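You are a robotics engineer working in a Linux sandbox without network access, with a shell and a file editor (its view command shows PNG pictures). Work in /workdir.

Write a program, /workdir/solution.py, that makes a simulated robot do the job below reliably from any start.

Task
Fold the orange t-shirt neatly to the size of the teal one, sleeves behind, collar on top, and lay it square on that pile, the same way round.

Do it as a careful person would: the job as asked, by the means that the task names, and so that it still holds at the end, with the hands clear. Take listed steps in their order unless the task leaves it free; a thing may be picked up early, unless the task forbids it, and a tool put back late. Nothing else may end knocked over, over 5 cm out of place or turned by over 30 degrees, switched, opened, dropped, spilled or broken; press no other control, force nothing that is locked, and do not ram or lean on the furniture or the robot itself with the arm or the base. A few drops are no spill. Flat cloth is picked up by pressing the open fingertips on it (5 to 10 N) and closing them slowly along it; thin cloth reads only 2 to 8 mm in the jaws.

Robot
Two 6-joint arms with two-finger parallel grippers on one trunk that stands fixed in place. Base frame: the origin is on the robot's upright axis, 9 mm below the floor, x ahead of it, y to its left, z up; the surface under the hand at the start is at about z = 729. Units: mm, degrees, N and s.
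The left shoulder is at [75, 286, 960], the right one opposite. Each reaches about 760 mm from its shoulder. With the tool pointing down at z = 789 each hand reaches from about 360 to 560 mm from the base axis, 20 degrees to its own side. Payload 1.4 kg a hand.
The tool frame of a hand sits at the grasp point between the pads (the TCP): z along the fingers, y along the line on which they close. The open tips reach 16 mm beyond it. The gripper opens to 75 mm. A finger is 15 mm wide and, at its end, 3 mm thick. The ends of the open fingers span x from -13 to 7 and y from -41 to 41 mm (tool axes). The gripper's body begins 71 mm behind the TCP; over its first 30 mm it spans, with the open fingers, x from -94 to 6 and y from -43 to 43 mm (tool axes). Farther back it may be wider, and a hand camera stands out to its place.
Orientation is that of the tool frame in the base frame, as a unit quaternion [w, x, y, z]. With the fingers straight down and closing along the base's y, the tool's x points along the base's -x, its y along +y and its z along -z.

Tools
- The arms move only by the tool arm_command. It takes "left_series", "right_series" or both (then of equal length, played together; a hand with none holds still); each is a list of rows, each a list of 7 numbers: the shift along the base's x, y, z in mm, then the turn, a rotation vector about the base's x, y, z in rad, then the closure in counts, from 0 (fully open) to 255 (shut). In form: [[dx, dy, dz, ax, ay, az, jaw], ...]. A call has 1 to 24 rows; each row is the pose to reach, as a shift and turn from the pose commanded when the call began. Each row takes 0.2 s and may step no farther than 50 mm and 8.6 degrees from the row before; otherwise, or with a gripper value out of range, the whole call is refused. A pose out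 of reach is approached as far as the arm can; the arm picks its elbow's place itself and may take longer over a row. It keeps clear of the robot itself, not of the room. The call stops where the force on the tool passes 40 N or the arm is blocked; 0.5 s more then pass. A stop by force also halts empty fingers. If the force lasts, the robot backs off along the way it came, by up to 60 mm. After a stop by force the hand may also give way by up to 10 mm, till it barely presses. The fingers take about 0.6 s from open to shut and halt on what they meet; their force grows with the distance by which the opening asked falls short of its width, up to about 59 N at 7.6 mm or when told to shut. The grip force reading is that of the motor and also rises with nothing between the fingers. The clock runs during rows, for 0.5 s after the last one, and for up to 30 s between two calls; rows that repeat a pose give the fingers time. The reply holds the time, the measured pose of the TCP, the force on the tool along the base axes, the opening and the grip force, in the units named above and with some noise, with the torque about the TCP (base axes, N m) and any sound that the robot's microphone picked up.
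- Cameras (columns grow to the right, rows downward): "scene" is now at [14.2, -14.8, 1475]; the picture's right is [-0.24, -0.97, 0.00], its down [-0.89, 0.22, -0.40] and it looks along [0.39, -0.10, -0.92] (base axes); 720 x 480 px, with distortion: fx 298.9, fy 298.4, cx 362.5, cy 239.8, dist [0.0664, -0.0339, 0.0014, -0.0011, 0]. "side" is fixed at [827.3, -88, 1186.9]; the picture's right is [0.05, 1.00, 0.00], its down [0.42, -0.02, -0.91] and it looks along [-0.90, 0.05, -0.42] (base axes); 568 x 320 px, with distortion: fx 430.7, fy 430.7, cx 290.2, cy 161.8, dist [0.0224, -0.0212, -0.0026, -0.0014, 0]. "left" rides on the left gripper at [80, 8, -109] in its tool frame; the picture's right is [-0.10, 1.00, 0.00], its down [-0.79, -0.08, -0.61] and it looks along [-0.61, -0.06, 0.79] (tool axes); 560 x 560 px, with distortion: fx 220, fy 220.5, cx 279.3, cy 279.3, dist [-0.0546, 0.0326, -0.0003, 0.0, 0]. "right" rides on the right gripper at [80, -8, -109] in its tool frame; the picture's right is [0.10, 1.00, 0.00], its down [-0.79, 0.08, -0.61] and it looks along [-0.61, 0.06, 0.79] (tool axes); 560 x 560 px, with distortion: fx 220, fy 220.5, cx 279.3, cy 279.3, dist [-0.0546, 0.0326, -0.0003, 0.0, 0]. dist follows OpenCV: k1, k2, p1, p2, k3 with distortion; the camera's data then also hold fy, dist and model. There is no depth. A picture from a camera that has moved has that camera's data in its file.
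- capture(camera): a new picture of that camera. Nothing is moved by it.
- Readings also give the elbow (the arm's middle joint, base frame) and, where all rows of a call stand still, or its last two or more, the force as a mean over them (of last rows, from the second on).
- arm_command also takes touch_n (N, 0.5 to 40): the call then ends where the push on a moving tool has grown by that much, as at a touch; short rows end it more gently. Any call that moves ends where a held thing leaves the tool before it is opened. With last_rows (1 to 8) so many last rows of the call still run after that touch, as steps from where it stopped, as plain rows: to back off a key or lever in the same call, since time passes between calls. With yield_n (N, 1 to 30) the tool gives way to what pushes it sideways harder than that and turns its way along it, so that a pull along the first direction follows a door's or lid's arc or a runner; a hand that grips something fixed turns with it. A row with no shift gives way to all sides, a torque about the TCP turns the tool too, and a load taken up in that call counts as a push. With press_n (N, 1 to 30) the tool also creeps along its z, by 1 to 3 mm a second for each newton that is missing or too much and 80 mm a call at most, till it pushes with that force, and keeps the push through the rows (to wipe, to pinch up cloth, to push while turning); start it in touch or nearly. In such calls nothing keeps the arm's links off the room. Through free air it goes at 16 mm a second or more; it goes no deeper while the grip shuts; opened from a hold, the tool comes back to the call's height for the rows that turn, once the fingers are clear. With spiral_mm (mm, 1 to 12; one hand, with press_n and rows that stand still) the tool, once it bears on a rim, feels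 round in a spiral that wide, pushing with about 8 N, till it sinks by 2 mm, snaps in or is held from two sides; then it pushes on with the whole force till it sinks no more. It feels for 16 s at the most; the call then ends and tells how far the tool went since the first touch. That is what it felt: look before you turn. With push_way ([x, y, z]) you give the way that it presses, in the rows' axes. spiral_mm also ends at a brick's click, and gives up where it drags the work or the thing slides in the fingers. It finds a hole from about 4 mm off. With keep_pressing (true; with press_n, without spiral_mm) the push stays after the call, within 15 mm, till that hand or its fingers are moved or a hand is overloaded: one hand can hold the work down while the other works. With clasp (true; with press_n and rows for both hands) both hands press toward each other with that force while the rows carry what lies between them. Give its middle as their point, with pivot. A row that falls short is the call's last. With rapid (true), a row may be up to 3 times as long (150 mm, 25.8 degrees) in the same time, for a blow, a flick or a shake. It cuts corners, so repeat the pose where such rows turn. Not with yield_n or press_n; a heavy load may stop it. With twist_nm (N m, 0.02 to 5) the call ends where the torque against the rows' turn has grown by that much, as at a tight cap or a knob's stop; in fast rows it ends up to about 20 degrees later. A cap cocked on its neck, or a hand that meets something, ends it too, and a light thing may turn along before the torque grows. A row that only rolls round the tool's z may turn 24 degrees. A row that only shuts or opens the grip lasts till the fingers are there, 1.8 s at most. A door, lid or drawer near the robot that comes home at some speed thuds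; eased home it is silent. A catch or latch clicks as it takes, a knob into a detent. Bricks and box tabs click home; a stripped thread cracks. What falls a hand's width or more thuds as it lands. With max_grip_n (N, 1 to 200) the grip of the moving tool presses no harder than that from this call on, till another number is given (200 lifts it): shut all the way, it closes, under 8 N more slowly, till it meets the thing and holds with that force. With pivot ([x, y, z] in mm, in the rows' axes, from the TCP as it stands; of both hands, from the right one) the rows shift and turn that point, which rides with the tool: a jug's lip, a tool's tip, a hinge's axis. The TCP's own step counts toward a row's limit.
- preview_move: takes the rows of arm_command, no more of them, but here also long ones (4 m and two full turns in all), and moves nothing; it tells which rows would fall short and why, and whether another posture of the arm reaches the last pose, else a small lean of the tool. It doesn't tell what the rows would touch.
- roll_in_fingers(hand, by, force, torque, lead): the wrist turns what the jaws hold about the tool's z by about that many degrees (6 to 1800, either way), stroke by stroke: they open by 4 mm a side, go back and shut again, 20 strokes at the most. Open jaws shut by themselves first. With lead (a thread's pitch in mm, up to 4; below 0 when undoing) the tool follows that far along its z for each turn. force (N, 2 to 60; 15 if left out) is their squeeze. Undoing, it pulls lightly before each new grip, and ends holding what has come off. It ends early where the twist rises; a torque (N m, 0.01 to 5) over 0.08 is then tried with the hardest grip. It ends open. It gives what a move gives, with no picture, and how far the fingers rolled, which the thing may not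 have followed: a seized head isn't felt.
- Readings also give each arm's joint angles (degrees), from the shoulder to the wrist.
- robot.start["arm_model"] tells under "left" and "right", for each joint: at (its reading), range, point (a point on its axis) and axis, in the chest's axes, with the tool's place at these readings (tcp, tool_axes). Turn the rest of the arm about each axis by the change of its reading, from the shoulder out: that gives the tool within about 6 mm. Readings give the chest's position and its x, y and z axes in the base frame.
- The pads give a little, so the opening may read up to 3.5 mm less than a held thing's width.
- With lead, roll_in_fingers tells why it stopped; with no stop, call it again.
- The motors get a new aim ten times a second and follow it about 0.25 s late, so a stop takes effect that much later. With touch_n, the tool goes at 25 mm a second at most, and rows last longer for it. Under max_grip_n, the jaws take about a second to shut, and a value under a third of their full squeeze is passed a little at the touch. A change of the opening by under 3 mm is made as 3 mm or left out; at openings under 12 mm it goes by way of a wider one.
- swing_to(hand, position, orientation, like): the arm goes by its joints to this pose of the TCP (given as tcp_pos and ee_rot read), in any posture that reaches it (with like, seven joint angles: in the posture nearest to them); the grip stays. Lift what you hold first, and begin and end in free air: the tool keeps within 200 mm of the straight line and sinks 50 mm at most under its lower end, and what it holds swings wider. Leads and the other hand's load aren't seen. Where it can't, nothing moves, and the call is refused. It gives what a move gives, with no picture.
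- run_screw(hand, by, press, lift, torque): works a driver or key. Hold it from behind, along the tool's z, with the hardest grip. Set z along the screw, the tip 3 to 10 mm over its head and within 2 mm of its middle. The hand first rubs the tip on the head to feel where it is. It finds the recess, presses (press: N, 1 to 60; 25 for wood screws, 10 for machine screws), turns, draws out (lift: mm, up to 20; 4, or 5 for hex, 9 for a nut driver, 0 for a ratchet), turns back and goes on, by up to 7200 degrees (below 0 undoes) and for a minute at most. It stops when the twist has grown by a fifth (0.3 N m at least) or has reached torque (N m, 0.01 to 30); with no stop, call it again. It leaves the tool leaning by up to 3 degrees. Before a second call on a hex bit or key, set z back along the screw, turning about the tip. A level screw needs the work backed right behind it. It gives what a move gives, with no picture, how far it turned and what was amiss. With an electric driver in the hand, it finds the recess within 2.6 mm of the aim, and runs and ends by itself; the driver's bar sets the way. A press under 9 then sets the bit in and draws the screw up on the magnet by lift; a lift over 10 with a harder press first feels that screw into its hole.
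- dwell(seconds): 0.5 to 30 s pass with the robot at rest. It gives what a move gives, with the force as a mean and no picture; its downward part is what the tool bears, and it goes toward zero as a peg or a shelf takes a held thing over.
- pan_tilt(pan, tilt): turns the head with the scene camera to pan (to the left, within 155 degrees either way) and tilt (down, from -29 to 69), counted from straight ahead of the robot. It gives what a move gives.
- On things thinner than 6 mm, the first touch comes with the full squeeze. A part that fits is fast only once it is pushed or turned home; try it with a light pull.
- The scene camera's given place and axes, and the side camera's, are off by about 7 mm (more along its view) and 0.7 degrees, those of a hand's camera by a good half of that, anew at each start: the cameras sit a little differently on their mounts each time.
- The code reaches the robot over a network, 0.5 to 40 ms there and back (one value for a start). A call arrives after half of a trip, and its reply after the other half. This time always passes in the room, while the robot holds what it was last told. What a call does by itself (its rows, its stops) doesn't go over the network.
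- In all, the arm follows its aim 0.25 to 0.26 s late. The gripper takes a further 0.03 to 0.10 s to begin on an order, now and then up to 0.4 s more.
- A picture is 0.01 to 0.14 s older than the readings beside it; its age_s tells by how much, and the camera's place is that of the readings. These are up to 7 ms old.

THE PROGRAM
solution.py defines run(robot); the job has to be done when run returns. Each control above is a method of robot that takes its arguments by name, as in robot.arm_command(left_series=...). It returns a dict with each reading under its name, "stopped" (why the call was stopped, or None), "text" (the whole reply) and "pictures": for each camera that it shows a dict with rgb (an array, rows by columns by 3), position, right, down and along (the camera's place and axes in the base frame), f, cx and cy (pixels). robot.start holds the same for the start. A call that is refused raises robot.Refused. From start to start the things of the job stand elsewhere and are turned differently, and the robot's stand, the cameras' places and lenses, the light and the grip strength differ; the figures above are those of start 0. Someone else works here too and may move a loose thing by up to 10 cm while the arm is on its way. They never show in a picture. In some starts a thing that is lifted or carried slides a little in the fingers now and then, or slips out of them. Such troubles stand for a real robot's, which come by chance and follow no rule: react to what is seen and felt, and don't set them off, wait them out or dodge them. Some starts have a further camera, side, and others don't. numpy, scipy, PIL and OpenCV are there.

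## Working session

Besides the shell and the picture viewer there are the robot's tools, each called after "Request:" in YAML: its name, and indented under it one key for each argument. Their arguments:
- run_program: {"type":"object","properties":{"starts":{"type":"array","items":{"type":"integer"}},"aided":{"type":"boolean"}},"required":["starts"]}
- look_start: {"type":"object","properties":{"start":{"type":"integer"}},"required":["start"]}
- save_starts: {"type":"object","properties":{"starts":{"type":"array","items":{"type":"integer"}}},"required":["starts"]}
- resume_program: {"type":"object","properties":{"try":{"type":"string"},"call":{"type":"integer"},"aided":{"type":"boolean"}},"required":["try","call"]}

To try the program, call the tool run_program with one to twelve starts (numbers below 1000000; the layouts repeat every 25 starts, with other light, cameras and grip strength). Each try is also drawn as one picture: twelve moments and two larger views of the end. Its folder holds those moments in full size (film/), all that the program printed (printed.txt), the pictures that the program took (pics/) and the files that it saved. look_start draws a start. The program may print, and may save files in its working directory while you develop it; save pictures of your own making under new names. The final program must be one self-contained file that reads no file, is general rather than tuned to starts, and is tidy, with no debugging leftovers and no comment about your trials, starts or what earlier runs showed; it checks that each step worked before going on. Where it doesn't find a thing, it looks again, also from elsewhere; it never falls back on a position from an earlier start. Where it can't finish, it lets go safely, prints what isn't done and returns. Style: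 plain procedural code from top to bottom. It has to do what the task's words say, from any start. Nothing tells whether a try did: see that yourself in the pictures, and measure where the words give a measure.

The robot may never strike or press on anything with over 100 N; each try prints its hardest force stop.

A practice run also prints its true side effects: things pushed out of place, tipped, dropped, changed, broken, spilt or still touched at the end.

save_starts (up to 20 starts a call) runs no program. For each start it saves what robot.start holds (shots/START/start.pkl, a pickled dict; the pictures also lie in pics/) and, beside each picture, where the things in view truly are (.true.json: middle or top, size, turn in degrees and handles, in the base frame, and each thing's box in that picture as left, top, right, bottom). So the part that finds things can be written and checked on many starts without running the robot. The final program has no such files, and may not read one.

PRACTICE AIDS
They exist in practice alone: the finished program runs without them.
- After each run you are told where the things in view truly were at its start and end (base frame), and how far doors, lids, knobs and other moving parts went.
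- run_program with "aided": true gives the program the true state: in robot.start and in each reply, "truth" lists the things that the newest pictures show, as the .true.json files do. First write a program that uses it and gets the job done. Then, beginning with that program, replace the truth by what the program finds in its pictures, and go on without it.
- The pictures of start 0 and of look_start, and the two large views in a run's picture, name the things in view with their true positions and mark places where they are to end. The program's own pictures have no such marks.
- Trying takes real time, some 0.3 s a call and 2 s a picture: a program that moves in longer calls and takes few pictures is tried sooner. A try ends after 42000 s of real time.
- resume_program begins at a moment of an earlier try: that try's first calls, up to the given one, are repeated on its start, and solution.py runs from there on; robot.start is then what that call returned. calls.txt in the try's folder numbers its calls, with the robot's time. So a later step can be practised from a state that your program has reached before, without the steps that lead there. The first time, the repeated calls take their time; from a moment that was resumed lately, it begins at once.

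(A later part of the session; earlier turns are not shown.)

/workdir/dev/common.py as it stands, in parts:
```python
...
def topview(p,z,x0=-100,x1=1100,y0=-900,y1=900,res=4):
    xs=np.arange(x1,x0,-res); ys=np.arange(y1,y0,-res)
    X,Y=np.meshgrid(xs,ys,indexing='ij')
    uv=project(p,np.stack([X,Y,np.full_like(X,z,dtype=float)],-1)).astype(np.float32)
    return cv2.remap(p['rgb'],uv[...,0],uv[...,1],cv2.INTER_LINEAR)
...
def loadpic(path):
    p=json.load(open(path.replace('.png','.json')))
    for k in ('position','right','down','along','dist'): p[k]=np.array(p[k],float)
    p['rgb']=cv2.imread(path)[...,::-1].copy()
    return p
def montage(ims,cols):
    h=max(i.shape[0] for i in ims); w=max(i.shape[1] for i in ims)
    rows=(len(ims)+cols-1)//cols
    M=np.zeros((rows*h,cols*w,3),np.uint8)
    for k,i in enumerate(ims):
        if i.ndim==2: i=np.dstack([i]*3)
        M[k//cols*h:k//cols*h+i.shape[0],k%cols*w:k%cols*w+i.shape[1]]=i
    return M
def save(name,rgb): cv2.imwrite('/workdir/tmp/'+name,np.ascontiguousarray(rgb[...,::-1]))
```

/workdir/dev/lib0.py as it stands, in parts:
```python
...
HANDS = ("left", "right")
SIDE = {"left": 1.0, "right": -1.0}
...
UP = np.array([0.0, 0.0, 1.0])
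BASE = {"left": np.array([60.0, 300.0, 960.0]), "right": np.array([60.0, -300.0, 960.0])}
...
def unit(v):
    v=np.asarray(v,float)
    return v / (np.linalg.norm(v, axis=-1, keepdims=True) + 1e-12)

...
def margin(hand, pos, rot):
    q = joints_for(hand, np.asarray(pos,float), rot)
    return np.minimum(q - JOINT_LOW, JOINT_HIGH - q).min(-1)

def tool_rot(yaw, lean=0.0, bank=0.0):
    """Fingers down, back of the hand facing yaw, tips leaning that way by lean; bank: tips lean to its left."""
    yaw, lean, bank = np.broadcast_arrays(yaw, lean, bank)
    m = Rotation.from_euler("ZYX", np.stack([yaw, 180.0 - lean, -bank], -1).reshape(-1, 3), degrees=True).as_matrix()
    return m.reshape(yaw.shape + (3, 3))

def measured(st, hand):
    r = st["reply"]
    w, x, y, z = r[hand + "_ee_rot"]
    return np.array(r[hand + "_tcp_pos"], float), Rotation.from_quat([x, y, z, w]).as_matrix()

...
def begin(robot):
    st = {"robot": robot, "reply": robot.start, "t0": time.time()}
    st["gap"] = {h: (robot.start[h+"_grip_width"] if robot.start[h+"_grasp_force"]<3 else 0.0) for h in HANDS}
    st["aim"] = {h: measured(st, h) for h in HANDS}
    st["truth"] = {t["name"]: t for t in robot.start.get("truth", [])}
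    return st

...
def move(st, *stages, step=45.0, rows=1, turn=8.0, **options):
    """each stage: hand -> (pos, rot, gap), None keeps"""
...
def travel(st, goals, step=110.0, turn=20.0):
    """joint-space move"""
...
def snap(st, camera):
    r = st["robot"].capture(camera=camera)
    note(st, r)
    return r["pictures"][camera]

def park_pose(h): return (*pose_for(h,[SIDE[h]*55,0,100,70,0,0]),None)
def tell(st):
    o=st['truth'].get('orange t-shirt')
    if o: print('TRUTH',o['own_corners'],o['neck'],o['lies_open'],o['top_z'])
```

View /workdir/tmp/m.png

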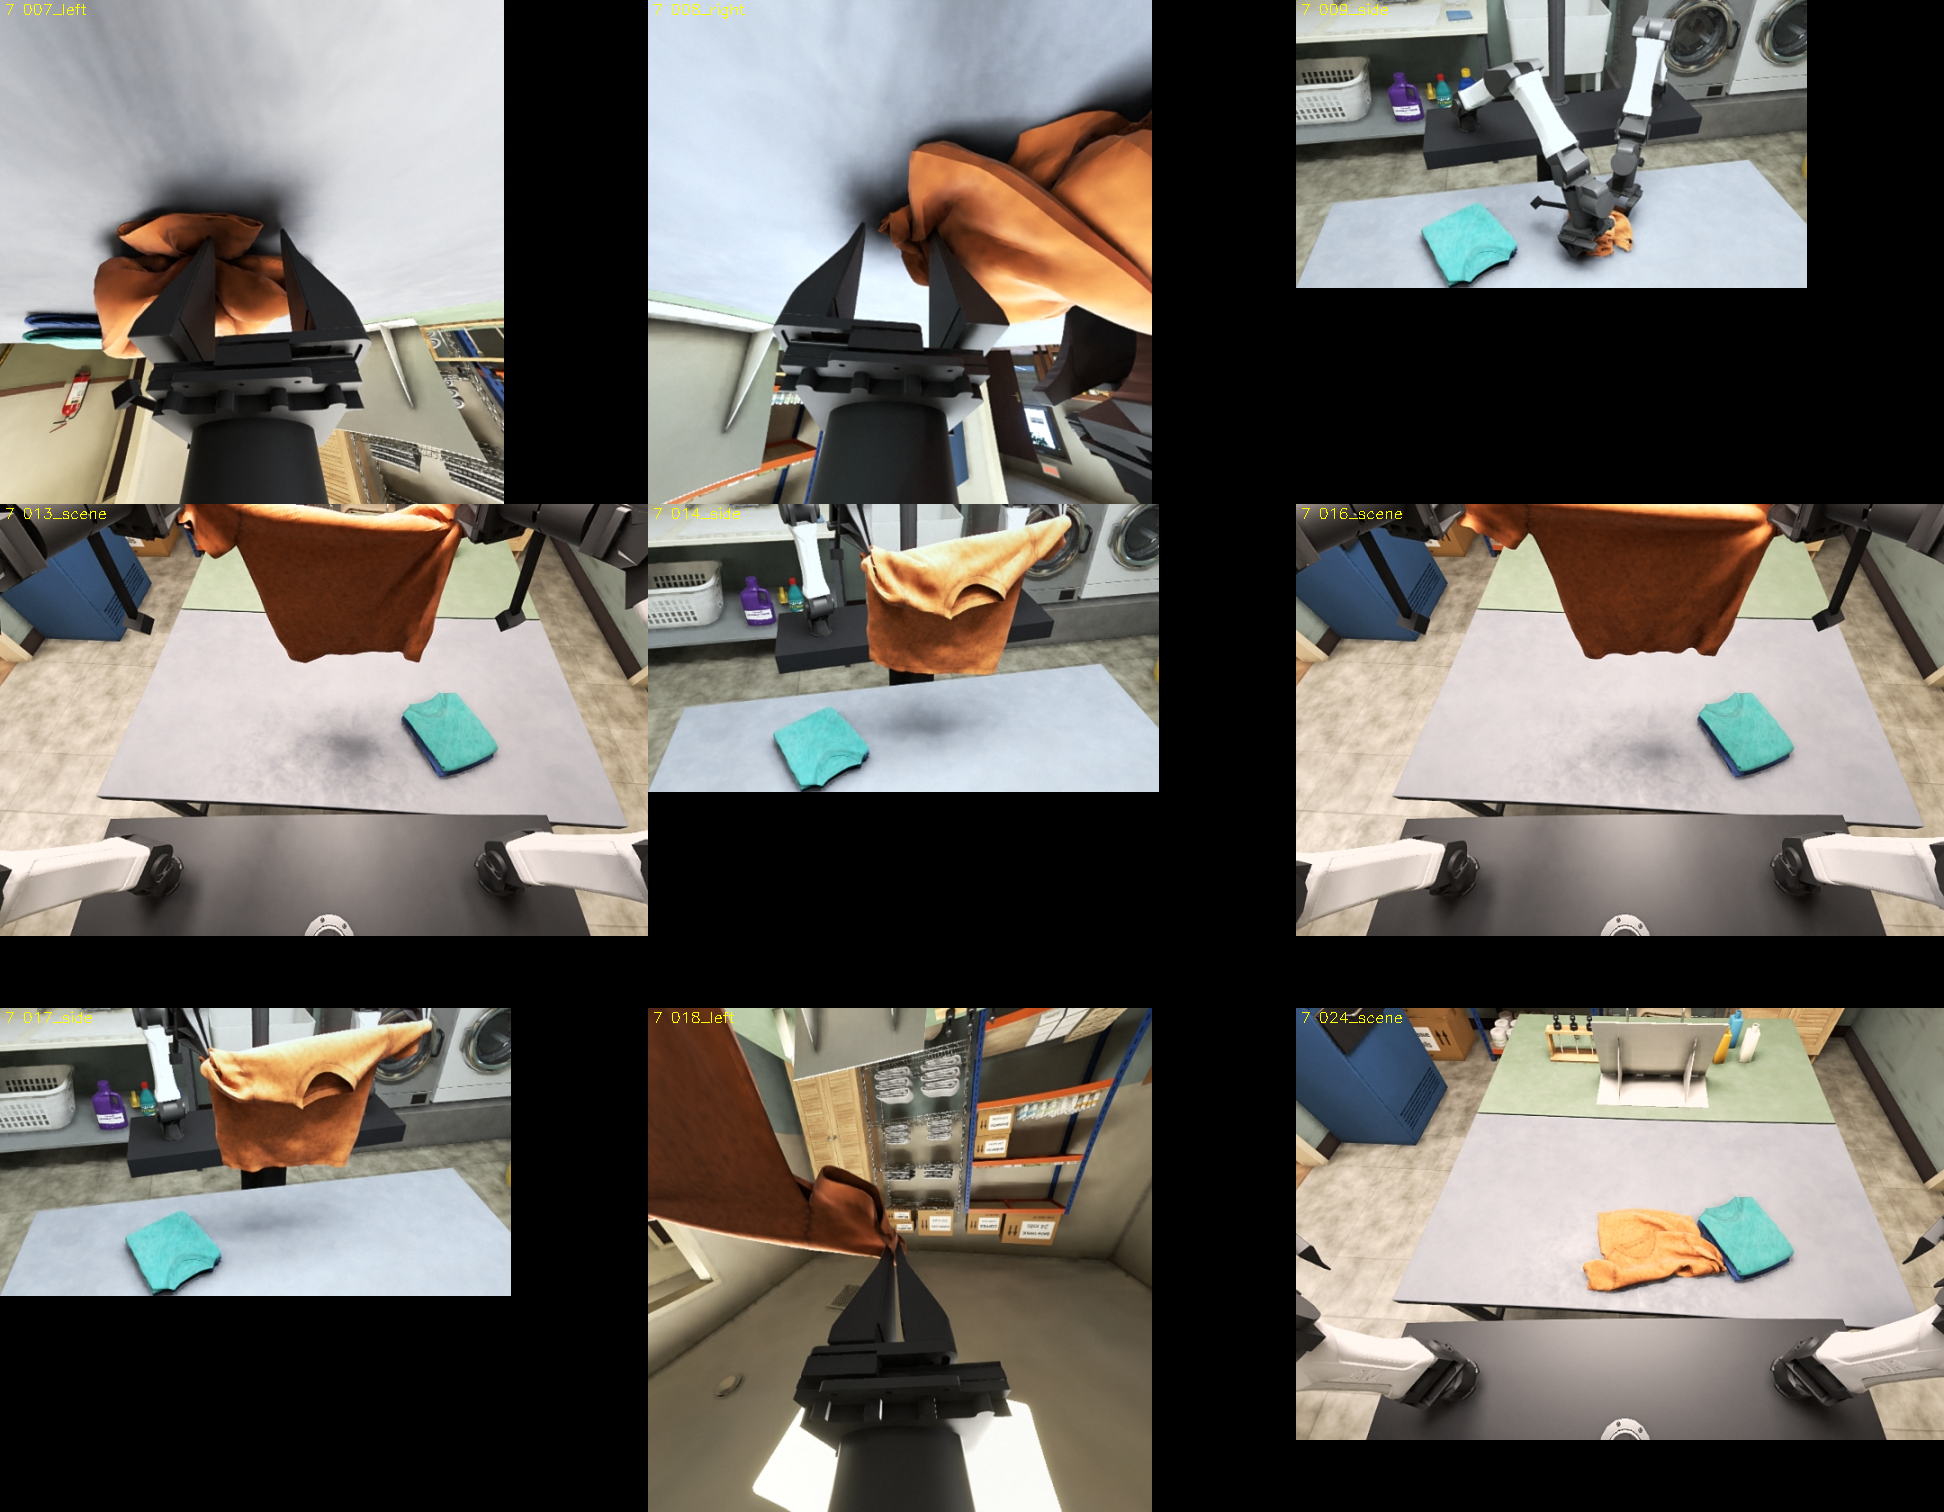

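```bash
cd /workdir/dev; cat > e2.py <<'E'
def run(robot):
    st=begin(robot); snap(st,'scene')
    oc=np.array(st['truth']['orange t-shirt']['own_corners']); zt=722
    P={'left':oc[0]+[-10,-12,0],'right':oc[1]+[-8,14,0]}
    R={h:tool_rot(-SIDE[h]*50,15) for h in HANDS}
    print([margin(h,P[h],R[h]) for h in HANDS])
    travel(st,{h:(P[h]+[0,0,130],R[h],40) for h in HANDS})
    move(st,{h:(P[h]+[0,0,40],None,None) for h in HANDS})
    move(st,{h:(P[h]+[0,0,0],None,None) for h in HANDS},step=14)
    snap(st,'left'); snap(st,'right')
    move(st,{h:(None,None,0) for h in HANDS})
    snap(st,'left'); snap(st,'right')
    y0=90
    move(st,{h:(P[h]+[0,0,200],tool_rot(-SIDE[h]*30,40),None) for h in HANDS},
       {h:([500,y0+SIDE[h]*125,1250],tool_rot(-SIDE[h]*25-10,80),None) for h in HANDS},step=100,turn=16,rapid=True)
    snap(st,'side'); tell(st)
    move(st,{h:([660,y0+SIDE[h]*128,1170],tool_rot(-SIDE[h]*18-8,95),None) for h in HANDS},{h:([480,y0+SIDE[h]*128,950],tool_rot(-SIDE[h]*25-10,40),None) for h in HANDS},{h:([280,y0+SIDE[h]*128,760],tool_rot(-SIDE[h]*50,0),None) for h in HANDS},step=60,turn=16,rapid=True)
    move(st,{h:(None,None,40) for h in HANDS})
    move(st,{h:([300,y0+SIDE[h]*150,900],None,None) for h in HANDS})
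    travel(st,{h:park_pose(h) for h in HANDS})
    snap(st,'scene'); tell(st)
    travel(st,{'left':([560,150,930],tool_rot(-15,25),None)}); snap(st,'left')
    travel(st,{h:park_pose(h) for h in HANDS})
E
cat lib0.py e2.py > ../solution.py
```

```text
(no output)
```

Request:
resume_program:
  try: "005_start7"
  call: 22
  aided: true

```text
start 7: the program ran to its end; ended at 36 s after 19 calls; force stops 0; side effects: none; picture: runs/006_start7/film.png
truly, at the start (base frame, mm): orange t-shirt middle [420.0, 0.0, 752.0], its own corners (two of the hem, then the upper outer ends) [[386.0, -14.0, 724.0], [433.0, -20.0, 724.0], [484.0, -64.0, 723.0], [384.0, 89.0, 723.0]], the middle of its top edge [474.0, 36.0, 724.0], 21% lying open; folded teal t-shirt middle [418.0, -330.0, 754.0], turned -67.0 degrees; folded blue t-shirt middle [414.0, -331.0, 732.0], turned -69.0 degrees
truly, at the end (base frame, mm): orange t-shirt middle [448.0, 61.0, 731.0], its own corners (two of the hem, then the upper outer ends) [[290.0, 227.0, 746.0], [289.0, -47.0, 735.0], [491.0, -39.0, 723.0], [596.0, 145.0, 737.0]], the middle of its top edge [631.0, 41.0, 727.0], 63% lying open; folded teal t-shirt middle [418.0, -330.0, 754.0], turned -67.0 degrees; folded blue t-shirt middle [414.0, -331.0, 732.0], turned -69.0 degrees
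[np.float64(50.593441679615324), np.float64(63.18259096683059)]
t19.4 real 1 n7 | l [487  53 858] err [-1.9 -4.6  3.4] 0.5deg F [-4.5, -0.3, -1.1] w 39.8 g 0 | r [ 449 -175  859] err [-0.2  1.7  5. ] 0.9deg F [-6.0, -1.1, -0.3] w 39.4 g 0  
t20.6 real 1 n3 | r [ 453 -175  773] err [4.3 2.1 9.4] 1.5deg F [0.2, 0.9, 1.6] w 39.4 g 0 | l [493  56 773] err [ 3.6 -1.5  8.3] 0.6deg F [-0.7, -0.4, 1.8] w 39.8 g 0  
t21.7 real 4 n3 | r [ 455 -174  743] err [ 6.2  2.9 18.8] 1.8deg F [-3.6, -1.2, 8.1] w 39.4 g 0 | l [493  55 741] err [ 4.3 -2.8 15.7] 0.8deg F [-2.9, 1.3, 4.7] w 39.8 g 1  
t23.3 real 16 n1 | r [ 459 -174  743] err [ 9.7  3.4 19.4] 2.4deg F [-3.0, -0.2, 6.7] w 4.1 g 59 | l [493  54 741] err [ 4.2 -3.7 15.7] 1.0deg F [-4.7, 1.9, 4.4] w 2.2 g 59  
t25.2 real 15 n6 | r [ 498  -28 1251] err [-2.   7.2  1. ] 1.9deg F [-3.7, -2.8, -6.3] w 4.0 g 59 | l [ 503  210 1247] err [ 3.1 -5.  -2.8] 1.1deg F [3.1, -0.4, 4.2] w 2.0 g 59  
TRUTH [[507.0, 201.0, 1241.0], [516.0, -21.0, 1221.0], [497.0, -18.0, 904.0], [518.0, 262.0, 918.0]] [511.0, 87.0, 859.0] 0.14 1271.0
t28.4 real 18 n13 | r [290 -27 769] err [ 9.9 11.3  9.3] 4.1deg F [1.2, 0.5, 1.8] w 4.0 g 59 | l [289 211 762] err [ 8.6 -6.7  2.5] 2.4deg F [1.3, -0.4, 0.9] w 1.8 g 59  
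t29.3 real 5 n1 | r [285 -33 768] err [4.9 4.9 8.4] 2.5deg F [0.1, -0.9, 1.4] w 40.0 g 0 | l [289 215 763] err [ 8.7 -2.9  2.8] 1.5deg F [1.0, -0.2, 1.1] w 39.8 g 0  
t30.6 real 3 n4 | r [298 -60 898] err [-2.2  0.2 -2.1] 0.8deg F [-1.2, -0.5, -2.4] w 40.0 g 0 | l [298 240 897] err [-2.2  0.  -3. ] 1.1deg F [-0.5, 0.0, -3.2] w 39.8 g 0  
t32.4 real 1 n6 | l [217 523 993] err [ 1.7  1.8 -3.6] 0.9deg F [0.5, 0.0, -2.5] w 39.8 g 0 | r [ 218 -524 1002] err [ 3.1 -3.1  5.9] 1.2deg F [1.6, -3.6, 1.3] w 40.0 g 0  
TRUTH [[290.0, 227.0, 746.0], [289.0, -47.0, 735.0], [491.0, -39.0, 723.0], [596.0, 145.0, 737.0]] [631.0, 41.0, 727.0] 0.63 755.0
t34.3 real 1 n7 | l [558 146 933] err [-2.  -3.6  3.4] 0.9deg F [-10.2, 1.9, -2.8] w 39.8 g 0  
t36.3 real 1 n7 | l [218 524 997] err [2.7 2.2 0.9] 0.3deg F [3.9, 2.1, 1.3] w 39.8 g 0 | r [ 218 -525 1002] err [ 2.9 -3.3  5.8] 1.2deg F [1.4, -2.8, 0.9] w 40.0 g 0
```

```bash
cd /workdir/dev; ls ../runs/006_start7/pics/*.png | xargs -n1 basename | tr '\n' ' '; python3 - <<'E'
from common import *
import glob
fs=sorted(glob.glob('../runs/006_start7/pics/*.png'))[-7:]
P=[loadpic(f) for f in fs]
ims=[p['rgb'][130:380,130:430] for p in P[:4]]
a=montage(ims,2)
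tv=topview(P[5],725,200,760,-200,360,1)
save('m.png',montage([a,P[4]['rgb'],tv,P[6]['rgb']],2))
E
```

```text
026_scene.png 027_scene.png 031_left.png 032_right.png 035_left.png 036_right.png 038_side.png 044_scene.png 046_left.png 
```

View /workdir/tmp/m.png

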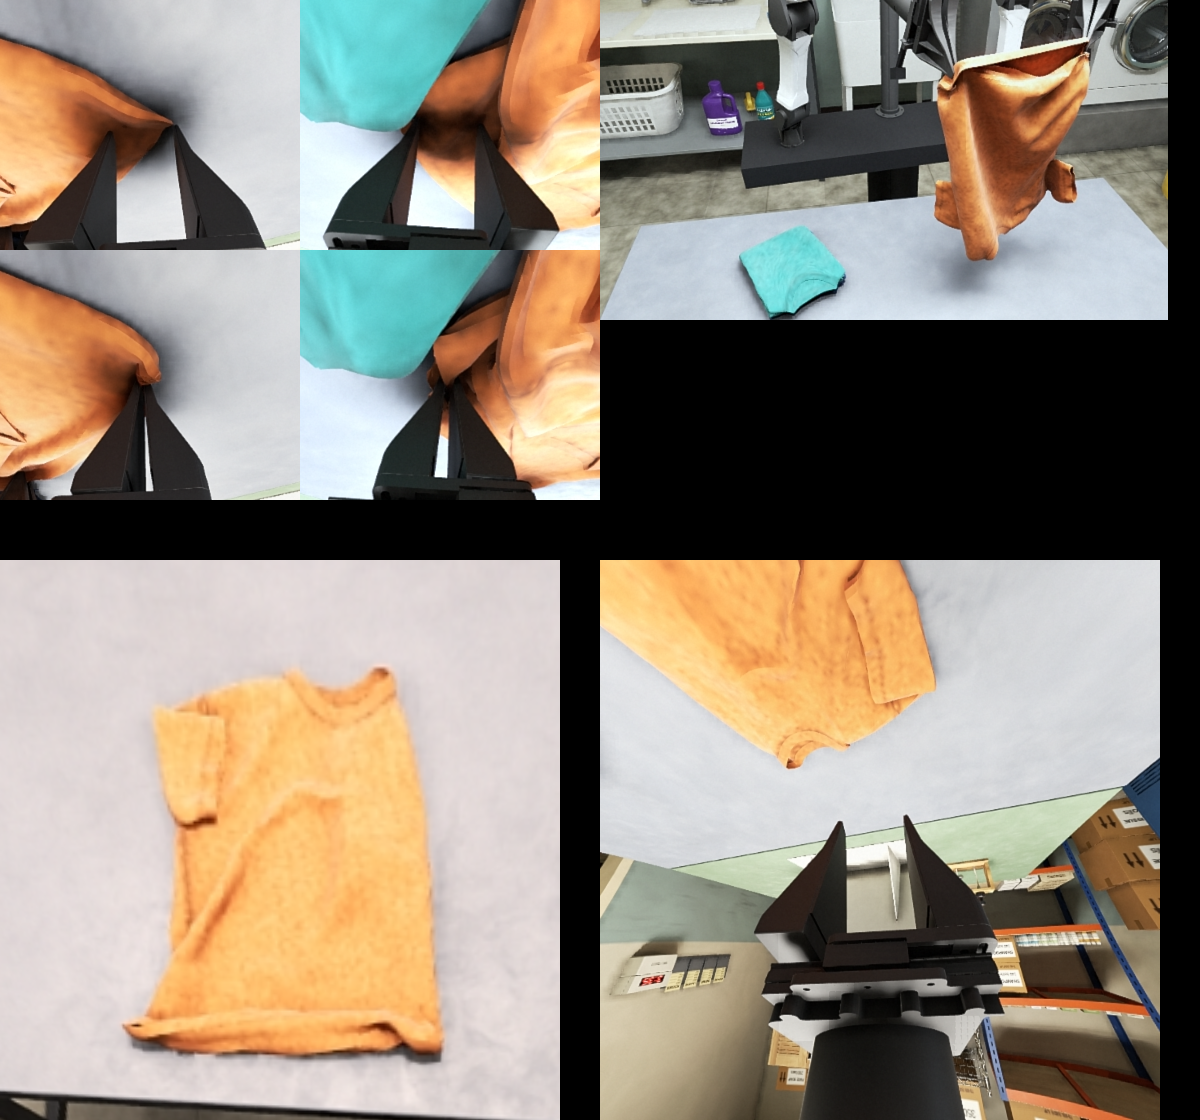

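```bash
cd /workdir/dev; cat > lib1.py <<'E'

HAND_BALLS = np.array([[0,0,-10,14],[-15,0,-45,30],[-44,0,-85,52],[-44,0,-125,36],[-44,0,-170,48],[80,0,-109,24],[30,0,-100,12]],float)

def clearance(pos, rot, table):
    """Room (mm) between the hand's bulk and the robot's shelf / the table."""
    c = pos[..., None, :] + np.einsum('...ij,kj->...ki', rot, HAND_BALLS[:, :3])
    d = np.maximum(np.abs(c - [-50, 0, 863]) - [200, 420, 30], 0)
    shelf = (np.linalg.norm(d, axis=-1) - HAND_BALLS[:, 3]).min(-1) - 24
    low = (c[..., 2:, 2] - HAND_BALLS[2:, 3]).min(-1) - table - 4
    return np.minimum(shelf, low)

def wrap(a): return (a + 180) % 360 - 180
def heading(v): return np.degrees(np.arctan2(v[1], v[0]))
def way(a): return np.array([np.cos(np.radians(a)), np.sin(np.radians(a))])
def at(xy,z): return np.array([xy[0],xy[1],z],float)

def choose_grip(st, hand, xy, axis=None, weight=1.0, z=18, prefer=None):
    """yaw, lean for a pinch at xy, closing along axis (deg) if possible"""
    yaw, lean = np.meshgrid(np.arange(-180, 180, 5.), np.arange(-30, 41, 5.))
    rot = tool_rot(yaw, lean); pos = np.broadcast_to(at(xy, st['table'] + z), yaw.shape + (3,))
    m = np.minimum(margin(hand, pos, rot), margin(hand, pos + 60 * UP, rot))
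    c = np.minimum(clearance(pos, rot, st['table']), clearance(pos + 60 * UP, rot, st['table']))
    cost = 0.5*np.abs(lean) + 30 * np.maximum(0, 4 - m) + 20 * np.maximum(0, -c) + 0.05 * np.abs(wrap(yaw - (heading(pos[0, 0] - BASE[hand]) if prefer is None else prefer)))
    if axis is not None: cost += weight * np.abs(wrap(2 * (yaw + 90 - axis))) / 2
    k = np.argmin(cost)
    return yaw.flat[k], lean.flat[k]

def pinch(st, spots, gap=40, look=False):
    """spots: hand -> (xy, yaw, lean)"""
    T=st['table']
    travel(st,{h:(at(s[0],T+130),tool_rot(s[1],s[2]+8),gap) for h,s in spots.items()})
    move(st,{h:(at(s[0],T+50),tool_rot(s[1],s[2]),None) for h,s in spots.items()},{h:(at(s[0],T+25),None,None) for h,s in spots.items()},{h:(at(s[0],T+2),None,None) for h,s in spots.items()})
    if look:
        for h in spots: snap(st,h)
    move(st,{h:(None,None,0) for h in spots})

def air_rot(hand,pos,yaw=None,lean=None):
    pos=np.asarray(pos,float)
    y0=heading(pos-BASE[hand]) if yaw is None else yaw
    l0=np.interp(pos[2],[780,1250],[15,80]) if lean is None else lean
    Y,L=np.meshgrid(y0+np.arange(-60,61,5.),np.arange(-30,111,5.))
    rot=tool_rot(Y,L); P=np.broadcast_to(pos,Y.shape+(3,))
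    cost=np.abs(Y-y0)+np.abs(L-l0)*0.7+30*np.maximum(0,5-margin(hand,P,rot))+20*np.maximum(0,-clearance(P,rot,715))
    return rot.reshape(-1,3,3)[np.argmin(cost)]

def spread(st,mid,d,top=560):
    while d<top:
        d+=50
        move(st,{h:(mid+[0,SIDE[h]*d/2,0],None,None) for h in HANDS})
        got=np.linalg.norm(measured(st,'left')[0]-measured(st,'right')[0])
        if d-got>24: return got-4
    return d

def release(st,hands,gap=40):
    move(st,{h:(None,None,gap) for h in hands})
    move(st,{h:(st['aim'][h][0]-st['aim'][h][1][:,2]*80,None,None) for h in hands})

def park(st): travel(st,{h:park_pose(h) for h in HANDS})
E
cat > e3.py <<'E'
def lift_lay(st,y0,xend):
    T=st['table']
    P={h:st['aim'][h][0] for h in HANDS}; d=np.linalg.norm(P['left']-P['right'])-20
    mid=np.array([480,y0,1250.])
    def stage(x,z,lean=None): return {h:((p:=np.array([x,y0+SIDE[h]*d/2,z])),air_rot(h,p,-SIDE[h]*35,lean),None) for h in HANDS}
    move(st,{h:(P[h]+[0,0,150],air_rot(h,P[h]+[0,0,150]),None) for h in HANDS},stage(480,1250),step=100,turn=16,rapid=True)
    d=spread(st,mid,d); print('span',d)
    snap(st,'side'); tell(st)
    move(st,stage(680,1170),stage(500,950),stage(xend+30,T+45,10),stage(xend,T+24,0),step=65,turn=16,rapid=True)
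    release(st,HANDS); park(st); snap(st,'scene'); tell(st)
def run(robot):
    st=begin(robot); t0=time.time(); print('wall',t0)
    park(st)
    st['reply']=robot.pan_tilt(pan=0,tilt=60); snap(st,'scene')
    oc=np.array(st['truth']['orange t-shirt']['own_corners']); st['table']=oc[2,2]-1
    c=np.array(st['truth']['orange t-shirt']['centre'])
    P={'left':oc[3,:2],'right':oc[2,:2]+12*unit((oc[2]-c)[:2])}
    pinch(st,{h:(P[h],-SIDE[h]*50,20) for h in HANDS},30)
    lift_lay(st,0,290)
    oc=np.array(st['truth']['orange t-shirt']['own_corners'])[:,:2]; c=np.array(st['truth']['orange t-shirt']['centre'])[:2]
    a,b=sorted(oc[:2],key=lambda p:-p[1]); P={'left':a+14*unit(c-a),'right':b+14*unit(c-b)}
    pinch(st,{h:(P[h],*choose_grip(st,h,P[h],heading(P[h]-c))) for h in HANDS},35,True)
    lift_lay(st,0,270)
    print('wall',time.time()-t0)
E
cat lib0.py lib1.py e3.py > ../solution.py; cat >> ../solution.py <<'E'
_run=run
def run(robot):
    try: _run(robot)
    finally: print(' '*2000)
E
tail -4 ../solution.py > quiet.py
```

```text
(no output)
```

Request:
run_program:
  starts: [0,25,50,75,14,39,64,89]
  aided: true

```text
start 0: the program ran to its end; ended at 41 s after 34 calls; force stops 1, the hardest at 59 N; side effects: none; picture: runs/007_start0/film.png
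truly, at the start (base frame, mm): orange t-shirt middle [343.0, -12.0, 759.0], its own corners (two of the hem, then the upper outer ends) [[311.0, -31.0, 731.0], [359.0, -30.0, 731.0], [416.0, -67.0, 730.0], [294.0, 70.0, 730.0]], the middle of its top edge [391.0, 31.0, 730.0], 20% lying open; folded teal t-shirt middle [385.0, -482.0, 760.0], turned -90.0 degrees; folded blue t-shirt middle [383.0, -479.0, 739.0], turned -93.0 degrees
truly, at the end (base frame, mm): orange t-shirt middle [403.0, -37.0, 735.0], its own corners (two of the hem, then the upper outer ends) [[280.0, 145.0, 741.0], [289.0, -146.0, 746.0], [403.0, -180.0, 730.0], [554.0, 168.0, 734.0]], the middle of its top edge [578.0, -84.0, 731.0], 77% lying open; folded teal t-shirt middle [385.0, -482.0, 760.0], turned -90.0 degrees; folded blue t-shirt middle [383.0, -479.0, 739.0], turned -93.0 degrees
 0 | r [ 264 -144  825] err [-6.4  0.1 -8.1] 1.6deg F [-0.8, -0.7, -1.9] w 40.6 g 0  ['stops so far: 1, the hardest at 59 N']
t41.5 real 2 n5 | l [211 523 993] err [-4.   1.9 -3.3] 1.1deg F [-1.2, -2.1, -3.1] w 40.4 g 0 | r [ 215 -524  990] err [-0.3 -2.3 -6.5] 1.3deg F [0.3, 0.3, -0.9] w 40.6 g 0  ['stops so far: 1, the hardest at 59 N']
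TRUTH [[280.0, 145.0, 741.0], [289.0, -146.0, 746.0], [403.0, -180.0, 730.0], [554.0, 168.0, 734.0]] [578.0, -84.0, 731.0] 0.77 761.0
wall 223.09177231788635

start 25: the program ran to its end; ended at 36 s after 34 calls; force stops 1, the hardest at 46 N; side effects: none; picture: runs/007_start25/film.png
truly, at the start (base frame, mm): orange t-shirt middle [343.0, -12.0, 756.0], its own corners (two of the hem, then the upper outer ends) [[311.0, -31.0, 728.0], [359.0, -30.0, 728.0], [416.0, -67.0, 727.0], [294.0, 70.0, 727.0]], the middle of its top edge [391.0, 31.0, 728.0], 20% lying open; folded teal t-shirt middle [385.0, -482.0, 758.0], turned -90.0 degrees; folded blue t-shirt middle [383.0, -479.0, 736.0], turned -93.0 degrees
truly, at the end (base frame, mm): orange t-shirt middle [410.0, 23.0, 737.0], its own corners (two of the hem, then the upper outer ends) [[351.0, 54.0, 735.0], [281.0, -123.0, 744.0], [478.0, -122.0, 727.0], [481.0, 181.0, 727.0]], the middle of its top edge [544.0, 94.0, 731.0], 57% lying open; folded teal t-shirt middle [385.0, -482.0, 758.0], turned -90.0 degrees; folded blue t-shirt middle [383.0, -479.0, 736.0], turned -93.0 degrees
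39.8 g 0 | r [ 264 -138  825] err [-6.  -3.1 -5.3] 1.3deg F [0.0, 0.7, -2.6] w 40.4 g 0  ['stops so far: 1, the hardest at 46 N']
t36.2 real 2 n5 | l [212 520 988] err [-3.2 -1.8 -8.2] 1.1deg F [1.3, 0.4, 0.1] w 39.8 g 0 | r [ 210 -519  993] err [-5.5  2.  -3.3] 1.5deg F [-1.4, 3.5, -2.9] w 40.4 g 0  ['stops so far: 1, the hardest at 46 N']
TRUTH [[351.0, 54.0, 735.0], [281.0, -123.0, 744.0], [478.0, -122.0, 727.0], [481.0, 181.0, 727.0]] [544.0, 94.0, 731.0] 0.57 777.0
wall 207.16414403915405

start 50: the program ran to its end; ended at 40 s after 34 calls; force stops 0; side effects: none; picture: runs/007_start50/film.png
truly, at the start (base frame, mm): orange t-shirt middle [343.0, -12.0, 756.0], its own corners (two of the hem, then the upper outer ends) [[311.0, -31.0, 727.0], [359.0, -30.0, 727.0], [416.0, -67.0, 727.0], [294.0, 70.0, 727.0]], the middle of its top edge [391.0, 31.0, 727.0], 20% lying open; folded teal t-shirt middle [385.0, -482.0, 757.0], turned -90.0 degrees; folded blue t-shirt middle [383.0, -479.0, 736.0], turned -93.0 degrees
truly, at the end (base frame, mm): orange t-shirt middle [428.0, 10.0, 732.0], its own corners (two of the hem, then the upper outer ends) [[315.0, 140.0, 732.0], [281.0, -146.0, 740.0], [553.0, -189.0, 731.0], [530.0, 239.0, 730.0]], the middle of its top edge [614.0, 22.0, 728.0], 80% lying open; folded teal t-shirt middle [385.0, -482.0, 757.0], turned -90.0 degrees; folded blue t-shirt middle [383.0, -479.0, 736.0], turned -93.0 degrees
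 real 4 n2 | r [ 268 -154  827] err [-1.7  0.1 -3.1] 0.6deg F [0.5, 0.0, -2.1] w 40.1 g 0 | l [268 155 827] err [-2.1  0.6 -2.9] 0.8deg F [1.9, -0.4, -1.8] w 40.1 g 0  
t40.2 real 1 n5 | l [216 522 993] err [ 0.6  0.3 -3.2] 0.6deg F [-0.4, 0.7, -3.2] w 40.1 g 0 | r [ 214 -522  994] err [-0.5 -1.2 -2.7] 0.6deg F [1.2, 0.4, -2.4] w 40.1 g 0  
TRUTH [[315.0, 140.0, 732.0], [281.0, -146.0, 740.0], [553.0, -189.0, 731.0], [530.0, 239.0, 730.0]] [614.0, 22.0, 728.0] 0.8 757.0
wall 242.40466046333313

start 75: the program ran to its end; ended at 45 s after 34 calls; force stops 1, the hardest at 55 N; side effects: none; picture: runs/007_start75/film.png
truly, at the start (base frame, mm): orange t-shirt middle [343.0, -12.0, 748.0], its own corners (two of the hem, then the upper outer ends) [[311.0, -31.0, 719.0], [359.0, -30.0, 719.0], [416.0, -67.0, 719.0], [294.0, 70.0, 719.0]], the middle of its top edge [391.0, 31.0, 719.0], 20% lying open; folded teal t-shirt middle [385.0, -482.0, 749.0], turned -90.0 degrees; folded blue t-shirt middle [383.0, -479.0, 728.0], turned -93.0 degrees
truly, at the end (base frame, mm): orange t-shirt middle [418.0, -12.0, 725.0], its own corners (two of the hem, then the upper outer ends) [[289.0, 136.0, 724.0], [286.0, -130.0, 725.0], [447.0, -118.0, 719.0], [551.0, 196.0, 721.0]], the middle of its top edge [594.0, -59.0, 719.0], 69% lying open; folded teal t-shirt middle [385.0, -482.0, 749.0], turned -90.0 degrees; folded blue t-shirt middle [383.0, -479.0, 728.0], turned -93.0 degrees
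 g 0 | r [ 265 -146  819] err [-5.2 -1.3 -3. ] 1.2deg F [0.5, 1.7, -2.4] w 40.4 g 0  ['stops so far: 1, the hardest at 55 N']
t44.6 real 3 n5 | l [209 523 990] err [-6.4  2.1 -6.4] 1.3deg F [-1.2, -0.8, -3.5] w 40.3 g 0 | r [ 212 -523  990] err [-3.  -1.7 -6.6] 1.1deg F [-0.9, 0.4, -2.9] w 40.4 g 0  ['stops so far: 1, the hardest at 55 N']
TRUTH [[289.0, 136.0, 724.0], [286.0, -130.0, 725.0], [447.0, -118.0, 719.0], [551.0, 196.0, 721.0]] [594.0, -59.0, 719.0] 0.69 752.0
wall 267.7963230609894

start 14: the program ran to its end; ended at 42 s after 34 calls; force stops 1, the hardest at 52 N; side effects: none; picture: runs/007_start14/film.png
truly, at the start (base frame, mm): orange t-shirt middle [299.0, -94.0, 741.0], its own corners (two of the hem, then the upper outer ends) [[263.0, -103.0, 713.0], [309.0, -116.0, 713.0], [353.0, -168.0, 712.0], [276.0, -1.0, 712.0]], the middle of its top edge [358.0, -67.0, 713.0], 21% lying open; folded teal t-shirt middle [442.0, -596.0, 743.0], turned -65.0 degrees; folded blue t-shirt middle [439.0, -596.0, 721.0], turned -68.0 degrees
truly, at the end (base frame, mm): orange t-shirt middle [414.0, -5.0, 719.0], its own corners (two of the hem, then the upper outer ends) [[287.0, 140.0, 713.0], [291.0, -142.0, 719.0], [442.0, -149.0, 712.0], [538.0, 152.0, 729.0]], the middle of its top edge [599.0, -9.0, 713.0], 69% lying open; folded teal t-shirt middle [442.0, -596.0, 743.0], turned -65.0 degrees; folded blue t-shirt middle [439.0, -596.0, 721.0], turned -68.0 degrees
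9.8 g 0 | l [265 156 810] err [-5.4  1.8 -4.9] 0.8deg F [-1.2, 0.2, -2.0] w 39.6 g 0  ['stops so far: 1, the hardest at 52 N']
t42.1 real 1 n5 | l [209 524 993] err [-6.   2.8 -3. ] 1.3deg F [-2.0, -0.7, -2.9] w 39.6 g 0 | r [ 209 -528  992] err [-5.6 -6.8 -4.6] 1.2deg F [0.5, -2.6, -1.2] w 39.8 g 0  ['stops so far: 1, the hardest at 52 N']
TRUTH [[287.0, 140.0, 713.0], [291.0, -142.0, 719.0], [442.0, -149.0, 712.0], [538.0, 152.0, 729.0]] [599.0, -9.0, 713.0] 0.69 741.0
wall 257.1838686466217

start 39: the program ran to its end; ended at 47 s after 34 calls; force stops 1, the hardest at 55 N; side effects: none; picture: runs/007_start39/film.png
truly, at the start (base frame, mm): orange t-shirt middle [299.0, -94.0, 749.0], its own corners (two of the hem, then the upper outer ends) [[263.0, -103.0, 721.0], [309.0, -116.0, 721.0], [353.0, -168.0, 720.0], [276.0, -1.0, 720.0]], the middle of its top edge [358.0, -67.0, 720.0], 21% lying open; folded teal t-shirt middle [442.0, -596.0, 750.0], turned -65.0 degrees; folded blue t-shirt middle [439.0, -596.0, 729.0], turned -68.0 degrees
truly, at the end (base frame, mm): orange t-shirt middle [388.0, -24.0, 726.0], its own corners (two of the hem, then the upper outer ends) [[284.0, 143.0, 721.0], [304.0, -132.0, 739.0], [433.0, -190.0, 720.0], [499.0, 190.0, 727.0]], the middle of its top edge [565.0, -44.0, 726.0], 72% lying open; folded teal t-shirt middle [442.0, -596.0, 750.0], turned -65.0 degrees; folded blue t-shirt middle [439.0, -596.0, 729.0], turned -68.0 degrees
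0.3 g 0 | l [267 154 819] err [-3.1  2.2 -3.6] 1.0deg F [0.1, 0.4, -1.1] w 40.3 g 0  ['stops so far: 1, the hardest at 55 N']
t46.8 real 2 n5 | l [212 524 989] err [-2.6  2.5 -7.2] 1.1deg F [-3.1, -2.7, -4.2] w 40.3 g 0 | r [ 207 -525  988] err [-8.4 -3.5 -7.8] 1.7deg F [-2.2, 1.6, -2.8] w 40.3 g 0  ['stops so far: 1, the hardest at 55 N']
TRUTH [[284.0, 143.0, 721.0], [304.0, -132.0, 739.0], [433.0, -190.0, 720.0], [499.0, 190.0, 727.0]] [565.0, -44.0, 726.0] 0.72 755.0
wall 275.0708463191986

start 64: the program ran to its end; ended at 47 s after 35 calls; force stops 1, the hardest at 59 N; side effects: none; picture: runs/007_start64/film.png
truly, at the start (base frame, mm): orange t-shirt middle [299.0, -94.0, 748.0], its own corners (two of the hem, then the upper outer ends) [[263.0, -103.0, 720.0], [309.0, -116.0, 720.0], [353.0, -168.0, 719.0], [276.0, -1.0, 719.0]], the middle of its top edge [358.0, -67.0, 719.0], 21% lying open; folded teal t-shirt middle [442.0, -596.0, 749.0], turned -65.0 degrees; folded blue t-shirt middle [439.0, -596.0, 728.0], turned -68.0 degrees
truly, at the end (base frame, mm): orange t-shirt middle [435.0, 16.0, 724.0], its own corners (two of the hem, then the upper outer ends) [[302.0, 143.0, 734.0], [288.0, -145.0, 727.0], [555.0, -169.0, 725.0], [547.0, 201.0, 740.0]], the middle of its top edge [619.0, 31.0, 721.0], 76% lying open; folded teal t-shirt middle [442.0, -596.0, 749.0], turned -65.0 degrees; folded blue t-shirt middle [439.0, -596.0, 728.0], turned -68.0 degrees
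.3 g 0 | r [ 264 -168  814] err [-6.5 -1.3 -8.2] 1.5deg F [0.3, -0.5, -1.1] w 40.5 g 0  ['stops so far: 1, the hardest at 59 N']
t47.1 real 1 n5 | l [214 524 992] err [-1.2  2.5 -3.9] 0.8deg F [0.4, 0.8, -1.3] w 40.3 g 0 | r [ 210 -523  988] err [-5.5 -1.5 -8.4] 1.4deg F [-1.1, 1.3, -3.2] w 40.5 g 0  ['stops so far: 1, the hardest at 59 N']
TRUTH [[302.0, 143.0, 734.0], [288.0, -145.0, 727.0], [555.0, -169.0, 725.0], [547.0, 201.0, 740.0]] [619.0, 31.0, 721.0] 0.76 754.0
wall 293.5965144634247

start 89: the program ran to its end; ended at 46 s after 34 calls; force stops 1, the hardest at 48 N; side effects: none; picture: runs/007_start89/film.png
truly, at the start (base frame, mm): orange t-shirt middle [299.0, -94.0, 751.0], its own corners (two of the hem, then the upper outer ends) [[263.0, -103.0, 722.0], [309.0, -116.0, 722.0], [353.0, -168.0, 722.0], [276.0, -1.0, 722.0]], the middle of its top edge [358.0, -67.0, 722.0], 21% lying open; folded teal t-shirt middle [442.0, -596.0, 752.0], turned -65.0 degrees; folded blue t-shirt middle [439.0, -596.0, 731.0], turned -68.0 degrees
truly, at the end (base frame, mm): orange t-shirt middle [420.0, 7.0, 727.0], its own corners (two of the hem, then the upper outer ends) [[299.0, 126.0, 730.0], [278.0, -145.0, 731.0], [521.0, -162.0, 726.0], [504.0, 229.0, 722.0]], the middle of its top edge [604.0, 15.0, 725.0], 75% lying open; folded teal t-shirt middle [442.0, -596.0, 752.0], turned -65.0 degrees; folded blue t-shirt middle [439.0, -596.0, 731.0], turned -68.0 degrees
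.0 g 0 | l [266 151 822] err [-3.7  1.3 -3.5] 1.0deg F [-0.4, -0.8, -2.1] w 40.4 g 0  ['stops so far: 1, the hardest at 48 N']
t45.7 real 1 n5 | l [217 520 991] err [ 1.9 -1.6 -5.2] 0.9deg F [-1.3, -2.4, -3.7] w 40.4 g 0 | r [ 213 -522  988] err [-2.3 -0.5 -8.1] 2.0deg F [-0.2, 0.2, -1.6] w 40.0 g 0  ['stops so far: 1, the hardest at 48 N']
TRUTH [[299.0, 126.0, 730.0], [278.0, -145.0, 731.0], [521.0, -162.0, 726.0], [504.0, 229.0, 722.0]] [604.0, 15.0, 725.0] 0.75 751.0
wall 270.2358901500702
```

```bash
cd /workdir/dev; grep -h "wall" ../runs/007_*/printed.txt | tr '\n' ' '; grep -h "span" ../runs/007_*/printed.txt | tr '\n' ' '; python3 - <<'E'
from common import *
import glob
ims=[]
for d in sorted(glob.glob('../runs/007_*')):
    fs=sorted(glob.glob(d+'/pics/*scene.png'))[2:]
    ims+=[topview(loadpic(f),722,180,780,-300,300,2) for f in fs]
save('m.png',montage(ims,4))
E
```

```text
wall 1799016973.8331215 wall 223.09177231788635 wall 1799016958.8384545 wall 257.1838686466217 wall 1799016960.8870203 wall 207.16414403915405 wall 1799016960.2620785 wall 275.0708463191986 wall 1799016960.8045185 wall 242.40466046333313 wall 1799016972.9517171 wall 293.5965144634247 wall 1799016960.7717338 wall 267.7963230609894 wall 1799016960.4823587 wall 270.2358901500702 span 484.02770413164046 span 287.69727458445686 span 474.9263617718281 span 307.9329575405587 span 476.00442706291784 span 269.54228192365434 span 472.22659522542415 span 304.3496229931212 span 480.8031456168576 span 308.0346294884592 span 475.6158150019659 span 333.6282274929038 span 485.30074596305286 span 289.7752372137583 span 474.73038341011954 span 300.0450788945613 
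```

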